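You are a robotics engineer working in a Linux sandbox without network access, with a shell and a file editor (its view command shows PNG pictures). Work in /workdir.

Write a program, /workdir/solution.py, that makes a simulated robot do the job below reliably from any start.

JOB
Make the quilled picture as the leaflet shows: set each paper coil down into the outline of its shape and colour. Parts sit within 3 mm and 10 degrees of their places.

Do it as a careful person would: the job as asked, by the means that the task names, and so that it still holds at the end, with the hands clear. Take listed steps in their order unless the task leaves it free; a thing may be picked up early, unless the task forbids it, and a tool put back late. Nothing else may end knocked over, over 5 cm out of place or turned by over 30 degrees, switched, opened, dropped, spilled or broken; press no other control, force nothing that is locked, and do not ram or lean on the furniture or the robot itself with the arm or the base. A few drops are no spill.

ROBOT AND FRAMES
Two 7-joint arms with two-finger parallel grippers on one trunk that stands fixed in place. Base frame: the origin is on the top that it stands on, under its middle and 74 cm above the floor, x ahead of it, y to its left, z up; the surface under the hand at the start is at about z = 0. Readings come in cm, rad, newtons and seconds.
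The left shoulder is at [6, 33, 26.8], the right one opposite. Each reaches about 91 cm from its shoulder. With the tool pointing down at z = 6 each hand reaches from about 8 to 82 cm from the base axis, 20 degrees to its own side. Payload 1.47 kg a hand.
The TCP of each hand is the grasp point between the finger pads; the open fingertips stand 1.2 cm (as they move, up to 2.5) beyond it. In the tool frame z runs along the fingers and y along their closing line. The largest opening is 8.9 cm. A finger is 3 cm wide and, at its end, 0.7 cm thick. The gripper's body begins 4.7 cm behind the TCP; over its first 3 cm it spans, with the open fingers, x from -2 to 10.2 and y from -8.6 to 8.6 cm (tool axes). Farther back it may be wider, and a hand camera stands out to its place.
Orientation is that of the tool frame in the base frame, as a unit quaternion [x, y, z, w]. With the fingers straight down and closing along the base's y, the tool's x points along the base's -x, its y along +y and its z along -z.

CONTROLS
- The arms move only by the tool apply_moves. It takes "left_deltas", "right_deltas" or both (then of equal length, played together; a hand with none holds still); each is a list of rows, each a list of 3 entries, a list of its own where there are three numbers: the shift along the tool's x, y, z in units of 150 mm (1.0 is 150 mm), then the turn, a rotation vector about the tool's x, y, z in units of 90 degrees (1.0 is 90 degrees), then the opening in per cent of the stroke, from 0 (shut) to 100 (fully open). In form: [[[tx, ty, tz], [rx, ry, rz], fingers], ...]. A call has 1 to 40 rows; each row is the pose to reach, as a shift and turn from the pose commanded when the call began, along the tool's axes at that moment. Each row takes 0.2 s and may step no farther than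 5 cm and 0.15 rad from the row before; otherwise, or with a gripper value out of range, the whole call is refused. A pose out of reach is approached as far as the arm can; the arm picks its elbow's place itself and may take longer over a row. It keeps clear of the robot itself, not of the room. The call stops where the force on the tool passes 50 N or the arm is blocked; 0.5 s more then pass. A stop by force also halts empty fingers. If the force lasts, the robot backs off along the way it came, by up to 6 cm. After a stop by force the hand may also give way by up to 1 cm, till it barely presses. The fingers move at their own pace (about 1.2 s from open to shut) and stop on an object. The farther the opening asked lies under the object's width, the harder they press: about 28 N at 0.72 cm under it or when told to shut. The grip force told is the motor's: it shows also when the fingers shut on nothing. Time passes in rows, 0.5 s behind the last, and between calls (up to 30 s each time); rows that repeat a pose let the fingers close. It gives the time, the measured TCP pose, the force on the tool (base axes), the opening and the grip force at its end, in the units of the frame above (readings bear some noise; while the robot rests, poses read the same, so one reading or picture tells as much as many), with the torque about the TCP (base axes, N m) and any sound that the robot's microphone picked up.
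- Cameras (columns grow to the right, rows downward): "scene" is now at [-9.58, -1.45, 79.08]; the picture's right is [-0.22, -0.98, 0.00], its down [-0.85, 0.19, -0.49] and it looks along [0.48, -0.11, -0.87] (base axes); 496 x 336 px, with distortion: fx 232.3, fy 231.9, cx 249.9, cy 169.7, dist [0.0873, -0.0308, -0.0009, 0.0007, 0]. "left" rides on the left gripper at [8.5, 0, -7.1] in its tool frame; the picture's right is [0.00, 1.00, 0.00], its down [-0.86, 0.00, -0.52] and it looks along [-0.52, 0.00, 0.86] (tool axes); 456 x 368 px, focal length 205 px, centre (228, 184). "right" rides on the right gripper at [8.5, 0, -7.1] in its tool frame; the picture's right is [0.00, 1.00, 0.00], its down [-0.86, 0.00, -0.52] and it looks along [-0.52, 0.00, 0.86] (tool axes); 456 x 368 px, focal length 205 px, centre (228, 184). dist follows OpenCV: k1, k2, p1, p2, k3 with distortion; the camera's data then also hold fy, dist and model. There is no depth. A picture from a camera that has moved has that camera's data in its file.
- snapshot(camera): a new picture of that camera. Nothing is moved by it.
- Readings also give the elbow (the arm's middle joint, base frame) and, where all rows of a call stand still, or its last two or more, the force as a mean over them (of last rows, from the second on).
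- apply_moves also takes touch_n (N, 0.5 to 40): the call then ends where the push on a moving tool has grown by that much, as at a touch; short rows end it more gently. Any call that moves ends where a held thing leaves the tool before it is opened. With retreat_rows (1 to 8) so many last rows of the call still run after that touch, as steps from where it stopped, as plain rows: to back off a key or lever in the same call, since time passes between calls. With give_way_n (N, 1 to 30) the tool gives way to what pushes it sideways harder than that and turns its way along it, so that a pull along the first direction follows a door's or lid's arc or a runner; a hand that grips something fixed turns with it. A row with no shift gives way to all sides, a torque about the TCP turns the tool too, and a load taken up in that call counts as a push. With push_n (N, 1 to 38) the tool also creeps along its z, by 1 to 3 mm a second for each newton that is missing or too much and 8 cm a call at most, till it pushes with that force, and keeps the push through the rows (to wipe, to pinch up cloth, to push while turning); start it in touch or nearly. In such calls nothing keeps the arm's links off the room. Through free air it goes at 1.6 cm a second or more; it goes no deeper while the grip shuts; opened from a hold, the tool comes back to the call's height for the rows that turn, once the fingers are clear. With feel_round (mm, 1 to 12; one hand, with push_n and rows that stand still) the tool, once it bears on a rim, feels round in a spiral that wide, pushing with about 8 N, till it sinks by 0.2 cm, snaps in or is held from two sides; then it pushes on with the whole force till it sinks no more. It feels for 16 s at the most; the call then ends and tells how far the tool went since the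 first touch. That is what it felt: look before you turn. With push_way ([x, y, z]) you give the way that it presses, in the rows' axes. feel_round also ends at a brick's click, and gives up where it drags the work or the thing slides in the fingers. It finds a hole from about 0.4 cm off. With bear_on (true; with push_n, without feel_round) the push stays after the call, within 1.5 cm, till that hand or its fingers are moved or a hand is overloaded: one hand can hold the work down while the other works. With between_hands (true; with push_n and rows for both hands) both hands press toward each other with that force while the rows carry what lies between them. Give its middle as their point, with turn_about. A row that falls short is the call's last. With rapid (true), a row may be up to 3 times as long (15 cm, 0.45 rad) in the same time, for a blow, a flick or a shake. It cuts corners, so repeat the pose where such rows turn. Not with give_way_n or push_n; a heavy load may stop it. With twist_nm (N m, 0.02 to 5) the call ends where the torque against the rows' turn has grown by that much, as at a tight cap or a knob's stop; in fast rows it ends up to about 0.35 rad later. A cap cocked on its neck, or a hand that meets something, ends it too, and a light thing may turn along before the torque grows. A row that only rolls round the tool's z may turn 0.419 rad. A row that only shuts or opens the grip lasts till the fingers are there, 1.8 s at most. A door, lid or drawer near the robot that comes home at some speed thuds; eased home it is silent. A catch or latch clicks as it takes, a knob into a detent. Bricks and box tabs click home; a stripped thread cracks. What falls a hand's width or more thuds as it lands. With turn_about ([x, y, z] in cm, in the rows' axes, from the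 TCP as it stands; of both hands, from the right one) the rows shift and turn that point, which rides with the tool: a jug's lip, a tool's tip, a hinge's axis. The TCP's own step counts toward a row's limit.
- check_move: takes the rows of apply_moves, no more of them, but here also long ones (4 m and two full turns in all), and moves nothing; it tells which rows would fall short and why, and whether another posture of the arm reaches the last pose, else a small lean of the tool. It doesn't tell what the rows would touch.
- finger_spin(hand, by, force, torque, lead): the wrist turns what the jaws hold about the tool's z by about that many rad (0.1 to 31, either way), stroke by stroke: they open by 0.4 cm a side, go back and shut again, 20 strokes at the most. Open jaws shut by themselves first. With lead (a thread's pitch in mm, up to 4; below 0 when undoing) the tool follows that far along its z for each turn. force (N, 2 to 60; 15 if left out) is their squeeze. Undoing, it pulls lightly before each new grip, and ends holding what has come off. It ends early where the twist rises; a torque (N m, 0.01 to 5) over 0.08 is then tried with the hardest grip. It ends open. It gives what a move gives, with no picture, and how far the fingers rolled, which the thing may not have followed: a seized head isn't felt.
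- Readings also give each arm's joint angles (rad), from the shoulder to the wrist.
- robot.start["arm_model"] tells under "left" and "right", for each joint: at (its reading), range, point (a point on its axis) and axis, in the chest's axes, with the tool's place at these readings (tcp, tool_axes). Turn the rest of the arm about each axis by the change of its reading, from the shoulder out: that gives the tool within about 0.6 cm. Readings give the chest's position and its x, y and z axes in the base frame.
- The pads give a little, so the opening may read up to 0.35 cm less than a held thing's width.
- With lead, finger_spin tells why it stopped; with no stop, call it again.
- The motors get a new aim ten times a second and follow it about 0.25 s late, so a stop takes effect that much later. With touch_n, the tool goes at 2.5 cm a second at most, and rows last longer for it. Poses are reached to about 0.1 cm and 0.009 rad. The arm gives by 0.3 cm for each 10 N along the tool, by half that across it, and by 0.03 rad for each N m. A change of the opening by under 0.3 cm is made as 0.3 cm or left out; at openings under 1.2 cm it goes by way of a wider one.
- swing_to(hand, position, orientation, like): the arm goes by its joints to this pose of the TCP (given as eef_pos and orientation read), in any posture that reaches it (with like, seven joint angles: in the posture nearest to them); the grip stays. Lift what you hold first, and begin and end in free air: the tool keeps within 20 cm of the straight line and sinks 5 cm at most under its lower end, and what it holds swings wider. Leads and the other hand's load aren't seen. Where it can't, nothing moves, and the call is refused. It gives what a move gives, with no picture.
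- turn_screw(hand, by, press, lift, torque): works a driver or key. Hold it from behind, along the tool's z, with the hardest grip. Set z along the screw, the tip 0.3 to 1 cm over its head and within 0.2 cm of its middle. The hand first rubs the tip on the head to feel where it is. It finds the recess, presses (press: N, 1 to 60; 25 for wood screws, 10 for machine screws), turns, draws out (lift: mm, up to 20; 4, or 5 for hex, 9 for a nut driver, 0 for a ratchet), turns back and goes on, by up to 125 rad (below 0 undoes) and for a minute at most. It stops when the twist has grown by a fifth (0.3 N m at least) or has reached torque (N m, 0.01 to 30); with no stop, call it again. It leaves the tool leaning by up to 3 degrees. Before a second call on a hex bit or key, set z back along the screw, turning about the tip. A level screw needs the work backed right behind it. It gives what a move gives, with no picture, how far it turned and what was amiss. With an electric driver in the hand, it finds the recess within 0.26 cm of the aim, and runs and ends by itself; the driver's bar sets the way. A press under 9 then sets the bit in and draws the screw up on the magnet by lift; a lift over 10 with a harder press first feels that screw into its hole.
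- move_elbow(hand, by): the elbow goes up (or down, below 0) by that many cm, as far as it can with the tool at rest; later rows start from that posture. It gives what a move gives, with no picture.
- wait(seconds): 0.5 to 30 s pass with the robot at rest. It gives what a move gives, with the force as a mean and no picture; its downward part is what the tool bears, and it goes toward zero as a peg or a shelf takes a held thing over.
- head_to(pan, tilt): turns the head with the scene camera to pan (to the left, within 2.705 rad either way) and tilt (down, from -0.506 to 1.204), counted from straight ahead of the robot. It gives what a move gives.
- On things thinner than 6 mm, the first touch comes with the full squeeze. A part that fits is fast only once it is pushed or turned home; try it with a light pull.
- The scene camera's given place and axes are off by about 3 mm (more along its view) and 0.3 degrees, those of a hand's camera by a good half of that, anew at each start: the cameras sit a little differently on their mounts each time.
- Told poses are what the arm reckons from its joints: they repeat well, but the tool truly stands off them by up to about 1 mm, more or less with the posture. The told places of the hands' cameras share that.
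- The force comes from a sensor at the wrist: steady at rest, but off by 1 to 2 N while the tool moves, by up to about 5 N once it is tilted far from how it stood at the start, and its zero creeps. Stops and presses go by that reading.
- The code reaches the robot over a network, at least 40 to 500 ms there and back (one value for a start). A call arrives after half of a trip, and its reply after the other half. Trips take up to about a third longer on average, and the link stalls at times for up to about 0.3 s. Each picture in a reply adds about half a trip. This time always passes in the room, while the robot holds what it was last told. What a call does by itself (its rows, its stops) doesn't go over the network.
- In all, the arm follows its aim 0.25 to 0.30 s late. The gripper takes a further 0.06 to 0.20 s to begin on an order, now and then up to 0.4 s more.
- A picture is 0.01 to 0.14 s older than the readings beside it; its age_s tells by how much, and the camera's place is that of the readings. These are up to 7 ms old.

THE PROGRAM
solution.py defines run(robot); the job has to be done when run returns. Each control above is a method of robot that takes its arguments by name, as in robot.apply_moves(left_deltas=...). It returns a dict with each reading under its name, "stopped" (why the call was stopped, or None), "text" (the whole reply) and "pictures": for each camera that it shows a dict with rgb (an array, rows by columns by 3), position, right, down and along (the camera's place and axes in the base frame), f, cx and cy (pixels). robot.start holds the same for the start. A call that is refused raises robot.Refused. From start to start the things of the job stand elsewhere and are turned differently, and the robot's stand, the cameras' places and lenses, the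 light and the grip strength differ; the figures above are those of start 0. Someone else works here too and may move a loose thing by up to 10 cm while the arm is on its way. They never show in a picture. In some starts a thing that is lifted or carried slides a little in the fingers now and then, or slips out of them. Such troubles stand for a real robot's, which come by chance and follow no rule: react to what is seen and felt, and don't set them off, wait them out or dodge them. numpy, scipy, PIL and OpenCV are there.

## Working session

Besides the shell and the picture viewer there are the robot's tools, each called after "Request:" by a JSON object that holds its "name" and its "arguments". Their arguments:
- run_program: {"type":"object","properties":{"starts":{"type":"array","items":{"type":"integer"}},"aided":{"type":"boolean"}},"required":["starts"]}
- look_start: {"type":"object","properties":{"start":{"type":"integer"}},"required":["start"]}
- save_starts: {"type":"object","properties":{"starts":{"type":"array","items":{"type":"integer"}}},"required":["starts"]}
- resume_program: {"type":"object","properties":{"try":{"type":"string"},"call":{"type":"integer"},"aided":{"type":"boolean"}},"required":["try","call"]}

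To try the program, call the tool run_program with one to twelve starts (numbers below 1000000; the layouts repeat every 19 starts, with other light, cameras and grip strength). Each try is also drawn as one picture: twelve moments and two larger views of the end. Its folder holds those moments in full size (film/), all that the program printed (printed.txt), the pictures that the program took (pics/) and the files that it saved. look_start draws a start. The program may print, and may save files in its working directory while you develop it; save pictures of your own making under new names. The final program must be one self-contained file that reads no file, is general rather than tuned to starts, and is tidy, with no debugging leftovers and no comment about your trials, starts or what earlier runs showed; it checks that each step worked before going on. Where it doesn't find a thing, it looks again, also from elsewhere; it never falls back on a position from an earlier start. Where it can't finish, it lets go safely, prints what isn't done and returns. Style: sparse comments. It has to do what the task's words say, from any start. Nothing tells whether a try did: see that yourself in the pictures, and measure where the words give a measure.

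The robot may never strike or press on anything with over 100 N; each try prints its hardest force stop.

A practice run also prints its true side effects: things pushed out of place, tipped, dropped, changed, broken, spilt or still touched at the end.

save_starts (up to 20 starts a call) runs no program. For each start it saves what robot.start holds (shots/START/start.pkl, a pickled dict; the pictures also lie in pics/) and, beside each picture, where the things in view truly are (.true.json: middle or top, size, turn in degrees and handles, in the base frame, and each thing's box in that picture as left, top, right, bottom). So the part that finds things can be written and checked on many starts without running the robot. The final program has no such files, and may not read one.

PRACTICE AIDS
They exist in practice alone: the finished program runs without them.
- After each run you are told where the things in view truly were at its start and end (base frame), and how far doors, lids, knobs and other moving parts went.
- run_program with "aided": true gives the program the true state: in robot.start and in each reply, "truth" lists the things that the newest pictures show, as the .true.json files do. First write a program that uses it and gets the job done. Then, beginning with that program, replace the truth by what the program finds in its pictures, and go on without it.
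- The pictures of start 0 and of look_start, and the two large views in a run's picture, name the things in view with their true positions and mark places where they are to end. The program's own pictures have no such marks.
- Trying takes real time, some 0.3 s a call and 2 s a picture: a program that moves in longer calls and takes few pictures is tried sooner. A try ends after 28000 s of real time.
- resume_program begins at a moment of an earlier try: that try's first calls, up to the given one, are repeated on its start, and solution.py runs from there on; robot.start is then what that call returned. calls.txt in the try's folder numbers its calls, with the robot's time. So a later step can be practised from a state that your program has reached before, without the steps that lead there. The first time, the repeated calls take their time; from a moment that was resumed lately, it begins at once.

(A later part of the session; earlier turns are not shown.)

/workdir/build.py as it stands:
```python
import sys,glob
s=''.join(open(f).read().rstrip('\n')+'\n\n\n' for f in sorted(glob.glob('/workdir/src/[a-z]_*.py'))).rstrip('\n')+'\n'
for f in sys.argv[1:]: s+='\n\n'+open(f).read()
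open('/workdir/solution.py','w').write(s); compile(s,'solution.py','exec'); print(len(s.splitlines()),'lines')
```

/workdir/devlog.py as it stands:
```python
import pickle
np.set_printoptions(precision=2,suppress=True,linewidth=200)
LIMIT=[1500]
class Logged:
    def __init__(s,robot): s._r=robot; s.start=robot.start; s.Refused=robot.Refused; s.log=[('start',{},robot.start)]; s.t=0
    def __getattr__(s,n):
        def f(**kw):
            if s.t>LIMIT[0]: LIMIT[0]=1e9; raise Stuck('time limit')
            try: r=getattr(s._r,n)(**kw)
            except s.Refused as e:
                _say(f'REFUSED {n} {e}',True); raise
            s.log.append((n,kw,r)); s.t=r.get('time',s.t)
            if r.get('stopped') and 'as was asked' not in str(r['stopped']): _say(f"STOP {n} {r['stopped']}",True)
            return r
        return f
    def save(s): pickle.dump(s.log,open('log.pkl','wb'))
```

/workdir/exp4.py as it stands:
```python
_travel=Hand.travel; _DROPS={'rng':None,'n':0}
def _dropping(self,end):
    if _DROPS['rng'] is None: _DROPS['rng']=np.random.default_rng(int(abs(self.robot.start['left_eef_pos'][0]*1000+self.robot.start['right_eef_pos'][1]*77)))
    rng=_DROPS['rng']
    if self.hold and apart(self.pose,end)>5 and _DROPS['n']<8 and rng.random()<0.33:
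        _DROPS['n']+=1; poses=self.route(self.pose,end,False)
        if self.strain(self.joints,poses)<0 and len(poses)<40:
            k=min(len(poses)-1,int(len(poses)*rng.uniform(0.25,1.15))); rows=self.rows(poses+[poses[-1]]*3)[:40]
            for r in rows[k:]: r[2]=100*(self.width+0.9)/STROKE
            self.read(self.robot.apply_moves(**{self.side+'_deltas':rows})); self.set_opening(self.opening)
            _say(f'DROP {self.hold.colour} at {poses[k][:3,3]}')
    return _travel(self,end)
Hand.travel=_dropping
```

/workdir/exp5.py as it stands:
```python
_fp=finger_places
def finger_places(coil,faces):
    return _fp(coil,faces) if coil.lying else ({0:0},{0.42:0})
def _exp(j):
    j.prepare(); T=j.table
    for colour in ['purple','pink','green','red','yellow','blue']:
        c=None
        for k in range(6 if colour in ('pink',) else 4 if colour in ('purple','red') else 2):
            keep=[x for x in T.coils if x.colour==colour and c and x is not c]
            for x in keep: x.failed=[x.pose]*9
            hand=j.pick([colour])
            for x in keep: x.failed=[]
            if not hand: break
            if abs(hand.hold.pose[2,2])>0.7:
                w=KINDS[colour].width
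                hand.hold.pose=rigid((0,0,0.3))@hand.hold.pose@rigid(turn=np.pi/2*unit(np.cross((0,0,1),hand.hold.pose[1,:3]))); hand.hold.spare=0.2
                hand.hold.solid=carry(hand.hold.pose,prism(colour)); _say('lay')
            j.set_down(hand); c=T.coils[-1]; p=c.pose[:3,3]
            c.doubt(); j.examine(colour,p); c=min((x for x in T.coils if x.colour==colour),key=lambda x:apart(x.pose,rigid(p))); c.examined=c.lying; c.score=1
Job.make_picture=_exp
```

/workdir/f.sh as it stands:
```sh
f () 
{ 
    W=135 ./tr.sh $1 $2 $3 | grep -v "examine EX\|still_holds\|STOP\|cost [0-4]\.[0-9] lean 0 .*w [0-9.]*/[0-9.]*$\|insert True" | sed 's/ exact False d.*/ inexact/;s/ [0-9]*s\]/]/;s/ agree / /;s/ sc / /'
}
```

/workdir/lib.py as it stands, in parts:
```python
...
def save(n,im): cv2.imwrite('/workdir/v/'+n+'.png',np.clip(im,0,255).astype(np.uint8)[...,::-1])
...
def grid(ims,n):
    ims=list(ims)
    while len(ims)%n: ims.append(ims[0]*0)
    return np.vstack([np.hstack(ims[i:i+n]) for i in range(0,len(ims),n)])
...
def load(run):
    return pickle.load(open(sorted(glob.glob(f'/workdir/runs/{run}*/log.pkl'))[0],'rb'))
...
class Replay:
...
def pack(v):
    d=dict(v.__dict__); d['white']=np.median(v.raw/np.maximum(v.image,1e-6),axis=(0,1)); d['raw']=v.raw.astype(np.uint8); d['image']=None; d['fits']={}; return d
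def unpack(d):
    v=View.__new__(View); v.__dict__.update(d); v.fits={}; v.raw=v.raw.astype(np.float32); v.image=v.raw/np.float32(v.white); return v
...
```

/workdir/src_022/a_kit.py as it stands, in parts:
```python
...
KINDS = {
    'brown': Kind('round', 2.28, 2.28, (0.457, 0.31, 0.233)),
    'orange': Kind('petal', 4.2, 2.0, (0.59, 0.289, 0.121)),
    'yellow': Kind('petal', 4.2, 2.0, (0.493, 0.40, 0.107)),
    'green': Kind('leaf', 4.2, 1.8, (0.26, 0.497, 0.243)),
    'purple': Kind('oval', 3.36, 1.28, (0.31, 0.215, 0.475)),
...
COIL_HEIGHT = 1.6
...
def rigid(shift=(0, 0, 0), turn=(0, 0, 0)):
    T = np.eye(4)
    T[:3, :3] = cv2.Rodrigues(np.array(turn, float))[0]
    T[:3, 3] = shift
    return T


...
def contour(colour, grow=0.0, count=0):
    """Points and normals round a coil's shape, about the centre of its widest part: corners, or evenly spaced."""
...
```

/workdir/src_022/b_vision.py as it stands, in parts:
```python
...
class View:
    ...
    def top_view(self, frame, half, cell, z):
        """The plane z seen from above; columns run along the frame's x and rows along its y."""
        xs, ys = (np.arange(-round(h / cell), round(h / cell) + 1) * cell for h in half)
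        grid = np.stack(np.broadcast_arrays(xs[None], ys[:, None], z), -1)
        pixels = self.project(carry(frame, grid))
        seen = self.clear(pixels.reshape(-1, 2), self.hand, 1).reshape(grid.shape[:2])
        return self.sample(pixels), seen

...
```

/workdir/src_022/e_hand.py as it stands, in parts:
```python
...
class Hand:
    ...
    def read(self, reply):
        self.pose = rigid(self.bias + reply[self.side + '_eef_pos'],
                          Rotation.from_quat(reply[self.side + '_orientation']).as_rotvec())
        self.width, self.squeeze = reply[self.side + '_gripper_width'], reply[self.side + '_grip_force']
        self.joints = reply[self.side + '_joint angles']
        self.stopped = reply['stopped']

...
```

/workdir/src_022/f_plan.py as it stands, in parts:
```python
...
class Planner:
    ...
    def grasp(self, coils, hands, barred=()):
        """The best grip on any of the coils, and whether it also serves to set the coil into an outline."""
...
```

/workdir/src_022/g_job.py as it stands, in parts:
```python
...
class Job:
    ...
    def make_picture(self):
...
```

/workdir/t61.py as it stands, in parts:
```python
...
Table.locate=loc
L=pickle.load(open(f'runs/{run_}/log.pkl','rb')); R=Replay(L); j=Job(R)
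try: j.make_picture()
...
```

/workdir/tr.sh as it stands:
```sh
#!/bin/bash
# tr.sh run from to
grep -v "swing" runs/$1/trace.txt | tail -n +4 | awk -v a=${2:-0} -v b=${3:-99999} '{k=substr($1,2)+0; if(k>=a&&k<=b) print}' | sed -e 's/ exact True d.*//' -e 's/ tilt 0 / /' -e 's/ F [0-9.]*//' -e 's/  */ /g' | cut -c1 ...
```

Request:
{"name": "run_program", "arguments": {"starts": [1,12], "aided": true}}

```text
start 1: the program ran to its end; ended at 688 s after 407 calls; force stops 0; side effects: none; picture: runs/022_start1/film.png
truly, at the start (base frame, cm): framed quilling board middle [35.4, 7.0, 1.6], turned -90.0 degrees; brown round coil middle [39.0, 40.9, 1.3], turned -94.0 degrees; orange petal coil middle [31.7, -26.8, 1.3], turned 113.0 degrees; yellow petal coil middle [49.4, 20.1, 1.3], turned 114.0 degrees; orange petal coil middle [45.8, 33.6, 1.3], turned 107.0 degrees; yellow petal coil middle [32.1, 26.6, 1.3], turned -96.0 degrees; orange petal coil middle [38.5, -19.7, 1.3], turned 89.0 degrees; yellow petal coil middle [38.5, -26.9, 1.3], turned -82.0 degrees; orange petal coil middle [45.4, -12.6, 1.3], turned 68.0 degrees; yellow petal coil middle [31.8, -12.4, 1.3], turned -88.0 degrees; green leaf coil middle [38.9, 26.5, 1.3], turned 78.0 degrees; green leaf coil middle [25.4, 33.8, 1.3], turned -71.0 degrees; purple oval coil middle [45.3, -19.8, 1.3], turned 68.0 degrees; blue wing coil middle [13.4, -23.6, 0.8], turned 24.0 degrees; blue wing coil middle [37.2, -14.4, 1.3], turned -60.0 degrees; pink wing coil middle [39.0, 33.7, 1.3], turned -104.0 degrees
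truly, at the end (base frame, cm): framed quilling board middle [35.4, 7.0, 1.6], turned -90.0 degrees; brown round coil middle [39.0, 40.9, 1.3], turned -94.0 degrees; orange petal coil middle [31.7, -26.9, 1.3], turned 113.0 degrees; yellow petal coil middle [49.4, 20.1, 1.3], turned 114.0 degrees; orange petal coil middle [45.8, 33.6, 1.3], turned 107.0 degrees; yellow petal coil middle [26.8, 41.9, 1.3], turned 6.0 degrees; orange petal coil middle [38.6, -19.7, 1.3], turned 89.0 degrees; yellow petal coil middle [38.5, -26.9, 1.3], turned -82.0 degrees; orange petal coil middle [45.4, -12.6, 1.3], turned 68.0 degrees; yellow petal coil middle [31.8, -12.5, 1.3], turned -88.0 degrees; green leaf coil middle [38.6, 26.9, 1.3], turned 153.0 degrees; green leaf coil middle [25.4, 33.8, 1.3], turned -71.0 degrees; purple oval coil middle [26.0, -15.4, 1.3], turned -118.0 degrees; blue wing coil middle [13.4, -23.6, 0.8], turned 24.0 degrees; blue wing coil middle [32.8, -19.1, 1.3], turned -8.0 degrees; pink wing coil middle [39.0, 33.7, 1.3], turned -104.0 degrees
Not done, these outlines are still empty: brown, orange, yellow, orange, yellow, orange, yellow, orange, yellow, green, green, purple, blue, blue, pink, pink, red, red, red
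{'EXAMINE': 20, 'set_down': 20, '] swing': 16} sim 688s cpu 71s calls 408

start 12: the program ran to its end; ended at 697 s after 406 calls; force stops 0; side effects: none; picture: runs/022_start12/film.png
truly, at the start (base frame, cm): framed quilling board middle [30.7, 9.2, 1.6], turned -177.0 degrees; brown round coil middle [34.0, 41.1, 1.3], turned -94.0 degrees; orange petal coil middle [26.7, -26.7, 1.3], turned 113.0 degrees; yellow petal coil middle [39.7, 25.2, 1.3], turned -118.0 degrees; orange petal coil middle [40.8, 33.8, 1.3], turned 107.0 degrees; yellow petal coil middle [27.1, 26.7, 1.3], turned -96.0 degrees; orange petal coil middle [33.5, -19.5, 1.3], turned 89.0 degrees; yellow petal coil middle [33.5, -26.7, 1.3], turned -82.0 degrees; orange petal coil middle [40.3, -6.5, 1.3], turned 90.0 degrees; yellow petal coil middle [26.8, -12.3, 1.3], turned -88.0 degrees; green leaf coil middle [32.7, 24.0, 1.3], turned -161.0 degrees; green leaf coil middle [20.4, 34.0, 1.3], turned -71.0 degrees; purple oval coil middle [40.3, -19.6, 1.3], turned 68.0 degrees; blue wing coil middle [16.6, -29.9, 1.3], turned -93.0 degrees; blue wing coil middle [36.1, -13.3, 1.3], turned -15.0 degrees; pink wing coil middle [34.0, 33.9, 1.3], turned -104.0 degrees
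truly, at the end (base frame, cm): framed quilling board middle [30.7, 9.2, 1.6], turned -177.0 degrees; brown round coil middle [34.0, 41.1, 1.3], turned -94.0 degrees; orange petal coil middle [26.7, -26.7, 1.3], turned 113.0 degrees; yellow petal coil middle [39.7, 25.2, 1.3], turned -118.0 degrees; orange petal coil middle [40.8, 33.8, 1.3], turned 107.0 degrees; yellow petal coil middle [33.6, 35.4, 1.3], turned 23.0 degrees; orange petal coil middle [33.5, -19.5, 1.3], turned 89.0 degrees; yellow petal coil middle [33.5, -26.7, 1.3], turned -82.0 degrees; orange petal coil middle [40.3, -6.5, 1.3], turned 90.0 degrees; yellow petal coil middle [26.8, -12.3, 1.3], turned -88.0 degrees; green leaf coil middle [30.8, 37.6, 1.3], turned -150.0 degrees; green leaf coil middle [20.4, 34.0, 1.3], turned -71.0 degrees; purple oval coil middle [22.3, -9.5, 1.3], turned 68.0 degrees; blue wing coil middle [16.7, -29.9, 1.3], turned -93.0 degrees; blue wing coil middle [28.5, -19.7, 1.3], turned 128.0 degrees; pink wing coil middle [34.5, 33.2, 1.3], turned -107.0 degrees
[350 595s] STOP apply_moves stopped in row 7 (left hand): the held thing left the tool; the commanded pose is now the measured one
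Not done, these outlines are still empty: brown, orange, yellow, orange, yellow, orange, yellow, orange, yellow, green, green, purple, blue, blue, pink, pink, red, red, red
{'EXAMINE': 21, 'LOST': 1, 'SHORT': 1, 'set_down': 20, '] swing': 11} sim 697s cpu 76s calls 407
```

```bash
cd /workdir && for r in 1 12; do W=125 ./tr.sh 022_start$r | grep -v "examine EX" | sed -e 's/ [0-9]*s\]/]/' -e 's/ at \[[^]]*\]//' -e 's/ exact False.*/ inexact/' -e 's/set_down \(left\|right\) \[[^]]*\]/down/' -e 's/locate \([a-z]*\) \[[^]]*\]/-> \1/' -e 's/ turn -\?[0-9]*//;s/ yaw -\?[0-9]*//;s/ sc [0-9.]*//' | awk '/grip/{printf "\n"} {printf "%s ", $0}'; echo; done
```

```text
[34] grip True right purple cost 0.3 lean 0 w 1.28/1.28 [34] lay [41] down lean 54 [49] -> purple tilt 89 agree 0.96 
[56] grip True right purple tilt 89 cost 10.0 lean 0 w 3.35/3.40 inexact [62] down lean 60 [70] -> purple agree 1.00 
[75] grip True right purple cost 0.2 lean 0 w 1.28/1.28 [75] lay [81] down lean 53 [87] -> purple tilt 89 agree 0.95 
[94] grip True right purple tilt 89 cost 10.0 lean 0 w 3.35/3.40 inexact [100] down lean 60 [108] -> purple agree 0.99 
[113] grip True right pink cost 0.0 lean 0 w 1.60/1.60 [113] lay [119] down lean 54 [125] -> pink tilt 2 agree 0.84 
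[130] grip True right pink tilt 2 cost 1.2 lean 0 w 1.60/1.60 [130] lay [136] down lean 54 [142] -> pink tilt 2 agree 0.80 
[147] grip True right pink tilt 2 cost 1.1 lean 0 w 1.60/1.60 [147] lay [153] down lean 54 [159] -> pink tilt 90 agree 0.89 
[164] grip True right pink tilt 90 cost 0.1 lean 0 w 1.60/1.60 inexact [170] down lean 54 [176] -> pink tilt 3 agree 0.89 
[181] grip True right pink tilt 3 cost 1.3 lean 0 w 1.60/1.60 [181] lay [187] down lean 54 [195] -> pink tilt 2 agree 0.79 
[200] grip True right pink tilt 2 cost 1.2 lean 0 w 1.60/1.60 [200] lay [206] down lean 54 [212] -> pink tilt 1 agree 0.87 
[218] grip True left green cost 0.0 lean 0 w 1.80/1.80 [218] lay [226] down lean 54 [232] -> green tilt 88 agree 0.97 
[237] grip True left green tilt 88 cost 10.0 lean 0 w 4.19/4.19 inexact [243] down lean 60 [251] -> green agree 0.96 
[256] grip True left red cost 0.0 lean 0 w 1.68/1.67 [256] lay [262] down lean 54 [268] -> red tilt 89 agree 0.99 
[273] grip True left red tilt 89 cost 2.0 lean 0 w 1.68/1.67 inexact [281] down lean 60 [289] -> red agree 1.00 
[294] grip True left red cost 0.0 lean 0 w 1.68/1.67 [294] lay [302] down lean 54 [308] -> red tilt 89 agree 0.99 
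[313] grip True left red tilt 89 cost 2.0 lean 0 w 1.68/1.67 inexact [321] down lean 60 [329] -> red tilt 1 agree 1.00 
[334] grip True left yellow cost 0.0 lean 0 w 2.00/2.00 [334] lay [342] down lean 54 [348] -> yellow tilt 90 agree 0.95 
[355] grip True left yellow tilt 90 cost 0.1 lean 0 w 1.60/1.60 inexact [361] down lean 54 [367] -> yellow tilt 1 agree 0.90 
[373] grip True right blue cost 0.0 lean 0 w 2.10/2.09 [373] lay [379] down lean 54 [387] -> blue tilt 90 agree 0.97 
[392] grip True right blue tilt 90 cost 0.0 lean 0 w 1.60/1.60 inexact [398] down lean 54 [406] -> blue tilt 1 agree 0.94 [0] elbow (np.float64(55.019249778111856), 0) 

[32] grip True right purple cost 0.0 lean 0 w 1.28/1.27 [32] lay [38] down lean 54 [44] -> purple tilt 90 agree 0.99 
[49] grip True right purple tilt 90 cost 10.0 lean 0 w 3.36/3.41 inexact [57] down lean 60 [65] -> purple agree 1.00 
[70] grip True right purple cost 0.1 lean 0 w 1.28/1.27 [70] lay [76] down lean 54 [82] -> purple tilt 90 agree 0.97 
[87] grip True right purple tilt 90 cost 10.0 lean 0 w 3.36/3.41 inexact [93] down lean 60 [101] -> purple tilt 1 agree 1.00 
[108] grip True right pink cost 0.0 lean 0 w 1.60/1.61 [108] lay [114] down lean 54 [120] -> pink tilt 89 agree 0.97 
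[125] grip True right pink tilt 89 cost 0.2 lean 0 w 1.60/1.61 inexact [131] down lean 54 [137] -> pink tilt 2 agree 0.84 
[142] grip True right pink tilt 2 cost 0.5 lean 0 w 1.60/1.61 [142] lay [148] down lean 54 [154] -> pink tilt 90 agree 0.88 
[159] grip True right pink tilt 90 cost 0.0 lean 0 w 1.60/1.61 inexact [165] down lean 54 [171] -> pink tilt 2 agree 0.84 
[176] grip True right pink tilt 2 cost 0.7 lean 0 w 1.60/1.61 [176] lay [182] down lean 54 [188] -> pink tilt 89 agree 0.95 
[193] grip True right pink tilt 89 cost 0.2 lean 0 w 1.60/1.61 inexact [199] down lean 54 [205] -> pink tilt 2 agree 0.83 
[211] grip True left green cost 0.0 lean 0 w 1.80/1.80 [211] lay [217] down lean 54 [223] -> green tilt 1 agree 0.98 
[228] grip True left green tilt 1 cost 0.4 lean 0 w 1.80/1.80 [228] lay [234] down lean 54 [242] -> green tilt 1 agree 0.99 
[249] grip True left red cost 0.1 lean 4 w 1.68/1.67 inexact [249] lay [255] down lean 54 [261] -> red tilt 89 agree 1.00 
[268] grip True left red tilt 89 cost 2.0 lean 0 w 1.68/1.67 inexact [274] down lean 60 [280] -> red agree 1.00 
[285] grip True left red cost 0.1 lean 0 w 1.68/1.67 [285] lay [286] could_travel no left hand would fall short: row 6, 7 (row 6: the arm would meet the other arm; short by 2.8 cm and [294] down lean 54 [300] -> red agree 1.00 
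[305] grip True left red cost 0.1 lean 0 w 1.68/1.67 [305] lay [313] down lean 54 [319] -> red agree 1.00 
[326] grip True left yellow cost 0.0 lean 0 w 2.00/2.01 [326] lay [332] down lean 54 [338] -> yellow tilt 90 agree 0.90 
[345] grip True left yellow tilt 90 cost 0.0 lean 0 w 1.60/1.61 inexact [346] could_travel no left hand would fall short: row 6, 7 (row 6: the arm would meet the other arm; short by 4.3 cm and [350] STOP apply_moves stopped in row 7 (left hand): the held thing left the tool; the commanded pose is now the measure [350] travel SHORT left [38.69 44.12 7.8 ] [36.72 41.18 8.91] 'time: 595.1\nleft_eef_pos: [36.73, 41.15, 8.94]\nleft_ori [356] locate yellow NONE [356] still_holds LOST [36.71 41.23 9.49] [356] down lean 0 [362] -> yellow tilt 89 agree 0.91 
[372] grip True right blue cost 0.0 lean 0 w 2.10/2.08 [372] lay [378] down lean 54 [386] -> blue tilt 90 agree 0.91 
[391] grip True right blue tilt 90 cost 0.1 lean 0 w 1.60/1.61 inexact [397] down lean 54 [405] -> blue tilt 2 agree 0.93 [0] elbow (np.float64(49.54853909899656), 400) 
```

```bash
cd /workdir && rm -rf src_023; cp -r src src_023; python3 build.py devlog.py dev_tail.py exp4.py
```

```text
1904 lines
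```

Request:
{"name": "run_program", "arguments": {"starts": [7,9,10,13], "aided": true}}

```text
start 7: the program ran to its end; ended at 792 s after 530 calls; force stops 0; side effects: none; picture: runs/023_start7/film.png
truly, at the start (base frame, cm): framed quilling board middle [35.3, -15.1, 1.6], turned -90.0 degrees; brown round coil middle [38.7, 18.8, 1.3], turned -93.0 degrees; orange petal coil middle [31.9, -49.0, 1.3], turned 114.0 degrees; yellow petal coil middle [48.4, 5.4, 1.3], turned 49.0 degrees; orange petal coil middle [45.5, 11.6, 1.3], turned 107.0 degrees; yellow petal coil middle [31.9, 4.4, 1.3], turned -95.0 degrees; orange petal coil middle [38.7, -41.8, 1.3], turned 90.0 degrees; yellow petal coil middle [38.7, -49.0, 1.3], turned -81.0 degrees; orange petal coil middle [47.4, -33.4, 1.3], turned 153.0 degrees; yellow petal coil middle [31.9, -34.6, 1.3], turned -87.0 degrees; green leaf coil middle [38.7, 2.5, 1.3], turned -73.0 degrees; green leaf coil middle [25.1, 11.6, 1.3], turned -71.0 degrees; purple oval coil middle [45.5, -41.8, 1.3], turned 68.0 degrees; blue wing coil middle [25.5, -43.9, 1.3], turned -56.0 degrees; blue wing coil middle [38.7, -34.6, 1.3], turned 108.0 degrees; pink wing coil middle [38.7, 11.6, 1.3], turned -104.0 degrees
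truly, at the end (base frame, cm): framed quilling board middle [35.3, -15.1, 1.6], turned -90.0 degrees; brown round coil middle [37.3, -10.3, 2.9], turned -143.0 degrees; orange petal coil middle [38.9, -14.0, 2.9], turned -67.0 degrees; yellow petal coil middle [38.8, -6.6, 2.9], turned 67.0 degrees; orange petal coil middle [41.0, -8.7, 2.9], turned 22.0 degrees; yellow petal coil middle [33.7, -8.8, 2.9], turned 157.0 degrees; orange petal coil middle [33.7, -11.8, 2.9], turned -157.0 degrees; yellow petal coil middle [41.0, -11.8, 2.9], turned -23.0 degrees; orange petal coil middle [35.8, -6.6, 2.9], turned 112.0 degrees; yellow petal coil middle [35.9, -14.0, 2.9], turned -113.0 degrees; green leaf coil middle [28.7, -7.4, 2.9], turned -105.0 degrees; green leaf coil middle [28.7, -13.4, 2.9], turned -75.0 degrees; purple oval coil middle [39.3, -21.7, 2.9], turned 165.0 degrees; blue wing coil middle [40.0, -24.7, 2.9], turned -78.0 degrees; blue wing coil middle [41.4, -19.4, 2.9], turned 47.0 degrees; pink wing coil middle [37.1, -23.4, 2.9], turned -143.0 degrees
All coils sit in their outlines.
{'SEARCH': 1, 'EXAMINE': 9, 'LOST': 7, 'MISS': 1, 'NOT SEATED': 1, 'SLID': 1, 'set_down': 8, '] swing': 4, 'DROP': 7} sim 792s cpu 54s calls 531

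start 9: the program ran to its end; ended at 900 s after 606 calls; force stops 0; side effects: none; picture: runs/023_start9/film.png
truly, at the start (base frame, cm): framed quilling board middle [34.5, 5.9, 1.6], turned -89.0 degrees; brown round coil middle [37.1, 39.9, 1.3], turned -92.0 degrees; orange petal coil middle [31.9, -28.0, 1.3], turned 115.0 degrees; yellow petal coil middle [47.5, 21.7, 1.3], turned 66.0 degrees; orange petal coil middle [44.1, 32.9, 1.3], turned 109.0 degrees; yellow petal coil middle [30.6, 25.3, 1.3], turned -94.0 degrees; orange petal coil middle [38.5, -20.7, 1.3], turned 91.0 degrees; yellow petal coil middle [38.7, -27.9, 1.3], turned -80.0 degrees; orange petal coil middle [48.2, -15.2, 1.3], turned 150.0 degrees; yellow petal coil middle [32.7, -12.6, 1.3], turned -69.0 degrees; green leaf coil middle [37.4, 25.5, 1.3], turned 80.0 degrees; green leaf coil middle [23.7, 32.4, 1.3], turned -70.0 degrees; purple oval coil middle [45.3, -20.5, 1.3], turned 70.0 degrees; blue wing coil middle [24.2, -26.5, 1.3], turned -28.0 degrees; blue wing coil middle [40.6, -15.8, 1.3], turned 2.0 degrees; pink wing coil middle [37.3, 32.7, 1.3], turned -102.0 degrees
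truly, at the end (base frame, cm): framed quilling board middle [34.5, 5.9, 1.6], turned -89.0 degrees; brown round coil middle [36.4, 10.8, 2.9], turned -178.0 degrees; orange petal coil middle [32.7, 9.2, 2.9], turned -156.0 degrees; yellow petal coil middle [37.9, 14.5, 2.9], turned 69.0 degrees; orange petal coil middle [40.0, 12.3, 2.9], turned 24.0 degrees; yellow petal coil middle [35.0, 7.0, 2.9], turned -111.0 degrees; orange petal coil middle [38.1, 7.2, 2.9], turned -66.0 degrees; yellow petal coil middle [32.7, 12.2, 2.9], turned 159.0 degrees; orange petal coil middle [34.8, 14.4, 2.9], turned 113.0 degrees; yellow petal coil middle [40.1, 9.4, 2.9], turned -21.0 degrees; green leaf coil middle [27.7, 13.4, 2.9], turned 76.0 degrees; green leaf coil middle [27.9, 7.5, 2.9], turned 106.0 degrees; purple oval coil middle [38.7, -0.6, 2.9], turned 167.0 degrees; blue wing coil middle [39.4, -3.5, 2.9], turned -76.0 degrees; blue wing coil middle [40.8, 1.8, 2.9], turned 49.0 degrees; pink wing coil middle [37.5, 2.0, 2.9], turned 115.0 degrees
All coils sit in their outlines.
{'EXAMINE': 11, 'LOST': 8, 'MISS': 1, 'SLID': 2, 'set_down': 14, '] swing': 7, 'DROP': 8} sim 900s cpu 70s calls 607

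start 10: the program ran to its end; ended at 795 s after 520 calls; force stops 0; side effects: none; picture: runs/023_start10/film.png
truly, at the start (base frame, cm): framed quilling board middle [29.7, -11.7, 1.6], turned -90.0 degrees; brown round coil middle [33.3, 22.2, 1.3], turned -94.0 degrees; orange petal coil middle [26.1, -45.6, 1.3], turned 113.0 degrees; yellow petal coil middle [36.7, 6.0, 1.3], turned 131.0 degrees; orange petal coil middle [40.1, 14.9, 1.3], turned 107.0 degrees; yellow petal coil middle [26.4, 7.8, 1.3], turned -96.0 degrees; orange petal coil middle [33.0, -38.4, 1.3], turned 89.0 degrees; yellow petal coil middle [32.9, -45.6, 1.3], turned -81.0 degrees; orange petal coil middle [37.5, -29.4, 1.3], turned -100.0 degrees; yellow petal coil middle [26.2, -31.2, 1.3], turned -88.0 degrees; green leaf coil middle [31.7, 6.2, 1.3], turned 100.0 degrees; green leaf coil middle [19.7, 15.0, 1.3], turned -71.0 degrees; purple oval coil middle [39.8, -38.5, 1.3], turned 68.0 degrees; blue wing coil middle [33.0, -31.2, 1.3], turned 108.0 degrees; pink wing coil middle [33.3, 15.0, 1.3], turned -104.0 degrees; pink wing coil middle [26.2, -38.4, 1.3], turned 109.0 degrees
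truly, at the end (base frame, cm): framed quilling board middle [29.7, -11.7, 1.6], turned -90.0 degrees; brown round coil middle [31.8, -6.9, 2.9], turned 176.0 degrees; orange petal coil middle [35.5, -5.4, 2.9], turned 22.0 degrees; yellow petal coil middle [28.1, -5.3, 2.9], turned 157.0 degrees; orange petal coil middle [30.2, -3.2, 2.9], turned 112.0 degrees; yellow petal coil middle [30.2, -10.6, 2.9], turned -113.0 degrees; orange petal coil middle [28.0, -8.4, 2.9], turned -157.0 degrees; yellow petal coil middle [33.2, -3.2, 2.9], turned 67.0 degrees; orange petal coil middle [33.3, -10.6, 2.9], turned -67.0 degrees; yellow petal coil middle [35.5, -8.4, 2.9], turned -22.0 degrees; green leaf coil middle [23.1, -4.0, 2.9], turned 74.0 degrees; green leaf coil middle [23.2, -9.9, 2.9], turned -75.0 degrees; purple oval coil middle [33.8, -18.3, 2.9], turned 164.0 degrees; blue wing coil middle [34.5, -21.3, 2.9], turned -78.0 degrees; blue wing coil middle [35.8, -16.0, 2.9], turned 48.0 degrees; pink wing coil middle [31.5, -20.0, 2.9], turned -142.0 degrees
All coils sit in their outlines.
{'EXAMINE': 10, 'LOST': 8, 'SLID': 1, 'set_down': 11, '] swing': 1, 'DROP': 8} sim 795s cpu 54s calls 521

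start 13: the program ran to its end; ended at 536 s after 382 calls; force stops 0; side effects: none; picture: runs/023_start13/film.png
truly, at the start (base frame, cm): framed quilling board middle [34.7, -6.7, 1.6], turned 5.0 degrees; brown round coil middle [38.0, 29.8, 1.3], turned -93.0 degrees; orange petal coil middle [31.8, -38.1, 1.3], turned 114.0 degrees; yellow petal coil middle [37.8, 10.3, 1.3], turned 13.0 degrees; orange petal coil middle [44.9, 22.6, 1.3], turned 108.0 degrees; yellow petal coil middle [31.6, 16.6, 1.3], turned 133.0 degrees; orange petal coil middle [38.5, -30.8, 1.3], turned 90.0 degrees; yellow petal coil middle [38.6, -38.0, 1.3], turned -81.0 degrees; orange petal coil middle [45.4, -22.6, 1.3], turned 65.0 degrees; yellow petal coil middle [31.7, -23.7, 1.3], turned -87.0 degrees; green leaf coil middle [39.9, 16.2, 1.3], turned 80.0 degrees; green leaf coil middle [24.5, 22.5, 1.3], turned -71.0 degrees; purple oval coil middle [45.3, -30.8, 1.3], turned 69.0 degrees; blue wing coil middle [26.8, -42.2, 1.3], turned 53.0 degrees; blue wing coil middle [38.5, -23.6, 1.3], turned 109.0 degrees; pink wing coil middle [38.1, 22.6, 1.3], turned -103.0 degrees
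truly, at the end (base frame, cm): framed quilling board middle [34.7, -6.6, 1.6], turned 6.0 degrees; brown round coil middle [29.8, -5.1, 2.9], turned 153.0 degrees; orange petal coil middle [26.2, -7.0, 2.9], turned -152.0 degrees; yellow petal coil middle [28.6, -8.9, 2.9], turned -107.0 degrees; orange petal coil middle [33.2, -3.3, 2.9], turned 28.0 degrees; yellow petal coil middle [25.9, -4.0, 2.9], turned 163.0 degrees; orange petal coil middle [31.6, -8.6, 2.9], turned -63.0 degrees; yellow petal coil middle [30.9, -1.3, 2.9], turned 73.0 degrees; orange petal coil middle [27.9, -1.5, 2.9], turned 118.0 degrees; yellow petal coil middle [33.5, -6.2, 2.9], turned -18.0 degrees; green leaf coil middle [33.7, -13.4, 2.9], turned 20.0 degrees; green leaf coil middle [27.7, -13.9, 2.9], turned 170.0 degrees; purple oval coil middle [40.9, -2.0, 2.9], turned 80.0 degrees; blue wing coil middle [43.8, -1.0, 2.9], turned 18.0 degrees; blue wing coil middle [38.5, -0.1, 2.9], turned 143.0 degrees; pink wing coil middle [42.8, -4.1, 2.9], turned -49.0 degrees
All coils sit in their outlines.
{'EXAMINE': 3, 'LOST': 3, 'MISS': 1, 'set_down': 4, '] swing': 1, 'DROP': 3} sim 536s cpu 31s calls 383
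```

```bash
cd /workdir; source f.sh; f 023_start13; echo; f 023_start9
```

```text
[32] displacement brown [0. 0.] 0.33
[89] insert False orange dz 0.33 at [32.05 -9.5 ] MISS
[145] DROP yellow at [34.44 0.96 7.76]
[152] locate yellow [34.5 1.98 2.92] tilt 10 yaw -33 0.70
[158] locate yellow [34.72 1.59 3.24] tilt 22 yaw -31 0.65
[163] grip True left yellow at [34.72 1.59 3.24] tilt 22 0.65 cost 5.2 lean 0 turn 16 w 1.90/2.16 inexact
[168] set_down left [35.95 9.49 7.8 ] lean 12
[201] grip True left green at [24.55 22.47 1.3 ] 0.92 cost 1.8 lean 4 turn -40 w 1.80/1.81 inexact
[203] DROP green at [24.67 22.43 7.8 ]
[210] locate green NONE
[210] set_down left [31.5 15.13 9.51] lean 0
[273] DROP pink at [43.06 -4.3 7.75]
[280] locate pink [43.18 -4.45 2.9 ] yaw -47 0.79
[285] grip True left pink at [43.18 -4.45 2.9 ] 0.79 cost 0.0 lean 0 turn -2 w 1.60/1.76 inexact
[290] set_down left [40.86 8.97 7.78] lean 4
[340] displacement red [0. 0.] 0.49
[354] grip True right red at [ 11.29 -22.72 0.8 ] 0.95 cost 1.4 lean 24 turn -3 w 1.68/1.67 inexact
[360] set_down right [ 27.98 -23.15 7.84] lean 24
[381] inspect filled 19
[0] elbow (np.float64(48.765469143068565), 0)

[78] DROP orange at [34.38 15.45 7.83]
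[85] locate orange [34.55 14.67 3.27] tilt 28 yaw 113 0.74
[90] grip True right orange at [34.55 14.67 3.27] tilt 28 0.74 cost 11.7 lean 0 turn 54 w 1.79/2.12 inexact
[95] set_down right [ 26.47 -14.42 7.88] lean 11
[102] DROP orange at [32.02 6.14 7.78]
[109] locate orange [31.52 5.04 2.91] tilt 1 yaw 105 0.86
[115] locate orange [31.51 5.05 2.92] tilt 1 yaw 105 0.92
[120] grip True right orange at [31.51 5.05 2.92] tilt 1 0.92 cost 0.2 lean 0 turn 48 w 2.00/2.00 inexact
[125] set_down right [ 26.87 -13.68 7.85] lean 0
[132] DROP orange at [34.41 15.45 7.78]
[139] locate orange [34.72 14.95 3.25] tilt 71 yaw 119 0.55
[144] grip True right orange at [34.72 14.95 3.25] tilt 71 0.55 cost 4.8 lean 0 turn -121 w 1.52/1.76 inexact
[150] set_down right [ 30.56 -19.65 7.7 ] lean 54
[161] locate orange [ 26. -19.65 1.52] tilt 89 yaw 97 0.91
[168] displacement orange [0.05 0. ] 0.41
[171] displacement orange [-0.05 0. ] 0.49
[183] grip True right orange at [ 26. -19.65 1.52] tilt 89 0.91 cost 0.1 lean 0 turn 63 w 1.60/1.60 inexact
[189] set_down right [ 31.83 -18.65 7.8 ] lean 54
[222] DROP yellow at [38.5 6.92 7.81]
[229] locate yellow [36.45 6.45 3.69] tilt 63 yaw 88 0.66
[235] locate yellow [36.53 6.44 3.63] tilt 66 yaw 88 0.84
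[240] grip True right yellow at [36.53 6.44 3.63] tilt 66 0.84 cost 18.1 lean 0 turn 46 w 1.46/1.76 inexact
[246] set_down right [ 29.07 -13.46 7.82] lean 54
[256] locate yellow [ 24.82 -14.03 1.51] tilt 90 yaw -83 0.93
[266] DROP yellow at [30.54 23.74 7.8 ]
[273] locate yellow NONE
[291] grip True left yellow at [48.01 22.69 1.3 ] 0.79 cost 5.6 lean 0 turn -102 w 2.00/2.00
[293] DROP yellow at [39.62 16.81 8.16]
[300] locate yellow [40.89 18.02 3.49] tilt 15 yaw 70 0.83
[305] grip True left yellow at [40.89 18.02 3.49] tilt 15 0.83 cost 1.5 lean 0 turn 94 w 1.99/2.04 inexact
[307] DROP yellow at [44.32 25.81 7.8 ]
[314] locate yellow NONE
[314] set_down left [44.36 25.73 9.49] lean 0
[333] grip True right yellow at [ 24.82 -14.03 1.51] tilt 90 0.93 cost 0.1 lean 0 turn -128 w 1.60/1.60 inexact
[339] set_down right [ 29.42 -13.63 7.83] lean 54
[346] DROP yellow at [31.42 13.01 7.76]
[353] locate yellow [31.69 12.63 2.9 ] yaw 159 0.56
[358] grip True right yellow at [31.69 12.63 2.9 ] 0.56 cost 0.6 lean 0 turn -82 w 2.00/2.00 inexact
[363] set_down right [ 30.69 -13.7 7.81] lean 2
[369] locate yellow NONE
[376] displacement yellow [-0.1 0.05] 0.37 SLID
[381] set_down right [ 30.93 -13.61 7.84] lean 0
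[415] grip True left green at [23.7 32.4 1.3] 0.98 cost 7.0 lean 10 turn 111 w 1.78/1.84 inexact
[420] set_down left [30.76 25.59 7.83] lean 5
[495] grip True right blue at [ 24.64 -26.75 1.3 ] 0.97 cost 3.1 lean 6 turn -48 w 2.09/2.16 inexact
[500] set_down right [ 25.86 -16.74 7.78] lean 5
[536] grip True left red at [23.86 25.15 1.3 ] 0.97 cost 0.6 lean 8 turn -6 w 1.68/1.68 inexact
[541] set_down left [29.56 25.12 7.86] lean 8
[564] grip True right red at [ 21.86 -21.8 1.3 ] 0.99 cost 3.8 lean 8 turn -34 w 1.67/1.68 inexact
[569] set_down right [ 26.05 -16.43 7.77] lean 5
[578] insert False red dz 0.58 at [29.35 -4.1 ] MISS
[581] displacement red [0.15 0.1 ] 0.38 SLID
[586] set_down right [ 30.06 -13.6 7.83] lean 0
[605] inspect filled 19
[0] elbow (np.float64(51.64325349309078), 1)
```

View /workdir/runs/023_start9/film.png

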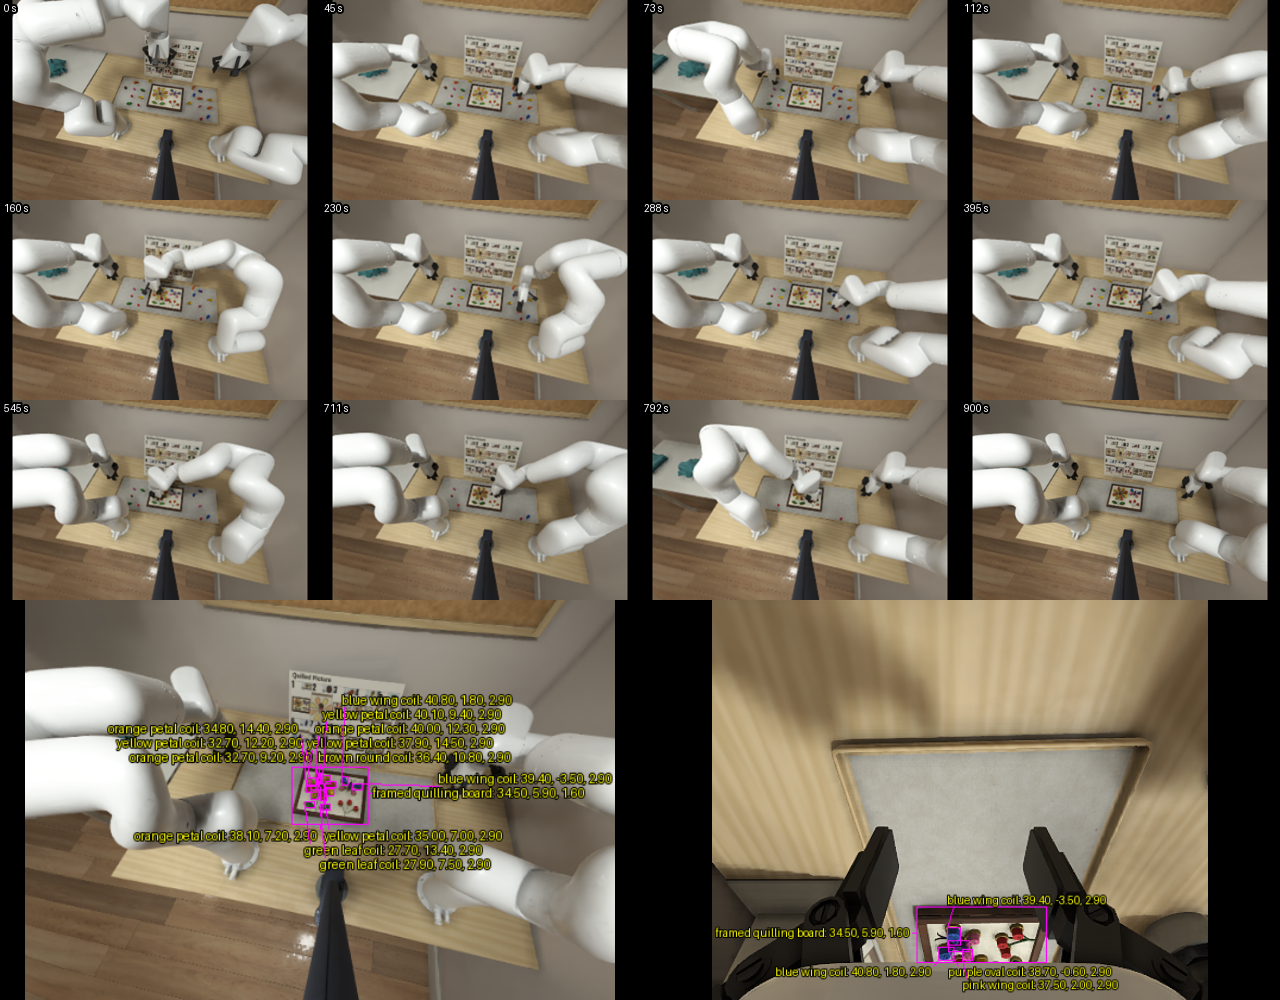

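```bash
cd /workdir && cat > t64.py <<'E'
from lib import *
# collect in-hand face pictures with truth tilt
def _say(*a): pass
run_=sys.argv[1]
if len(sys.argv)>2: exec(open(sys.argv[2]).read())
out=[]; _g=Job.grip
def g(self,grasp):
    r=_g(self,grasp)
    if r:
        h=grasp.hand; p=(h.pose@h.hold.pose)[:3,3]; c=h.hold.colour
        t=[t for t in L[R.k][2].get('truth',[]) if c in t['name'] and np.linalg.norm(np.subtract(t['centre'],p))<2]
        out.append(dict(run=run_,k=R.k,colour=c,pose=h.hold.pose,view=pack(h.hold.view),exact=h.hold.exact,tilt=t[0]['tilt'] if t else None,yaw=t[0]['yaw'] if t else None,world=h.pose@h.hold.pose,
          above=pack(grasp.coil.view) if grasp.coil.view else None,cpose=grasp.coil.pose))
    return r
Job.grip=g
L=pickle.load(open(f'runs/{run_}/log.pkl','rb')); R=Replay(L); j=Job(R)
try: j.make_picture()
except End as e: print('end',e,R.k,len(L))
pickle.dump(out,open(f'/tmp/face_{run_}.pkl','wb')); print(run_,len(out),[(o['colour'],o['tilt']) for o in out if o['tilt'] and o['tilt']>100])
E
(for r in 7 9; do SRC=src_023 python3 t64.py 023_start$r exp4.py; done; SRC=src_022 python3 t64.py 022_start1 exp5.py) & (for r in 10 13; do SRC=src_023 python3 t64.py 023_start$r exp4.py; done; SRC=src_022 python3 t64.py 022_start12 exp5.py); wait
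```

```text
023_start7 33 [('pink', 180)]
023_start10 34 [('yellow', 180), ('blue', 180)]
023_start13 25 []
end diverged at 32: apply_moves vs snapshot 31 407
022_start12 0 []
023_start9 40 [('orange', 180), ('yellow', 180), ('yellow', 171), ('yellow', 180), ('yellow', 180)]
end diverged at 34: apply_moves vs snapshot 33 408
022_start1 0 []
```

```bash
cd /workdir && cat > t65.py <<'E'
from lib import *
R=[o for r in (7,9,10,13) for o in pickle.load(open(f'/tmp/face_023_start{r}.pkl','rb'))]
def face(o,which):
    v=unpack(o['view'] if which else o['above']); T=o['pose'] if which else o['cpose']
    K=KINDS[o['colour']]; mid=T@rigid((contour(o['colour'])[0][:,0].max()-K.length/2,0,0))
    top,_=v.top_view(mid,(2.2,1.2),0.02,COIL_HEIGHT/2); g=top.sum(-1); g=g/np.percentile(g[40:80,80:150],90)*200
    return np.repeat(g[...,None],3,2)
ims=[]
for c in KINDS:
    up=[o for o in R if o['colour']==c and o['exact'] and (o['tilt'] or 0)<20][::3][:2]; dn=[o for o in R if o['colour']==c and o['exact'] and (o['tilt'] or 0)>100][:1]
    row=[face(o,w) for o in up+dn for w in (1,0) if o['above']]
    ims+=row+[row[0]*0]*(6-len(row))
save('a',grid(ims,6))
E
python3 t65.py
```

```text
(no output)
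```

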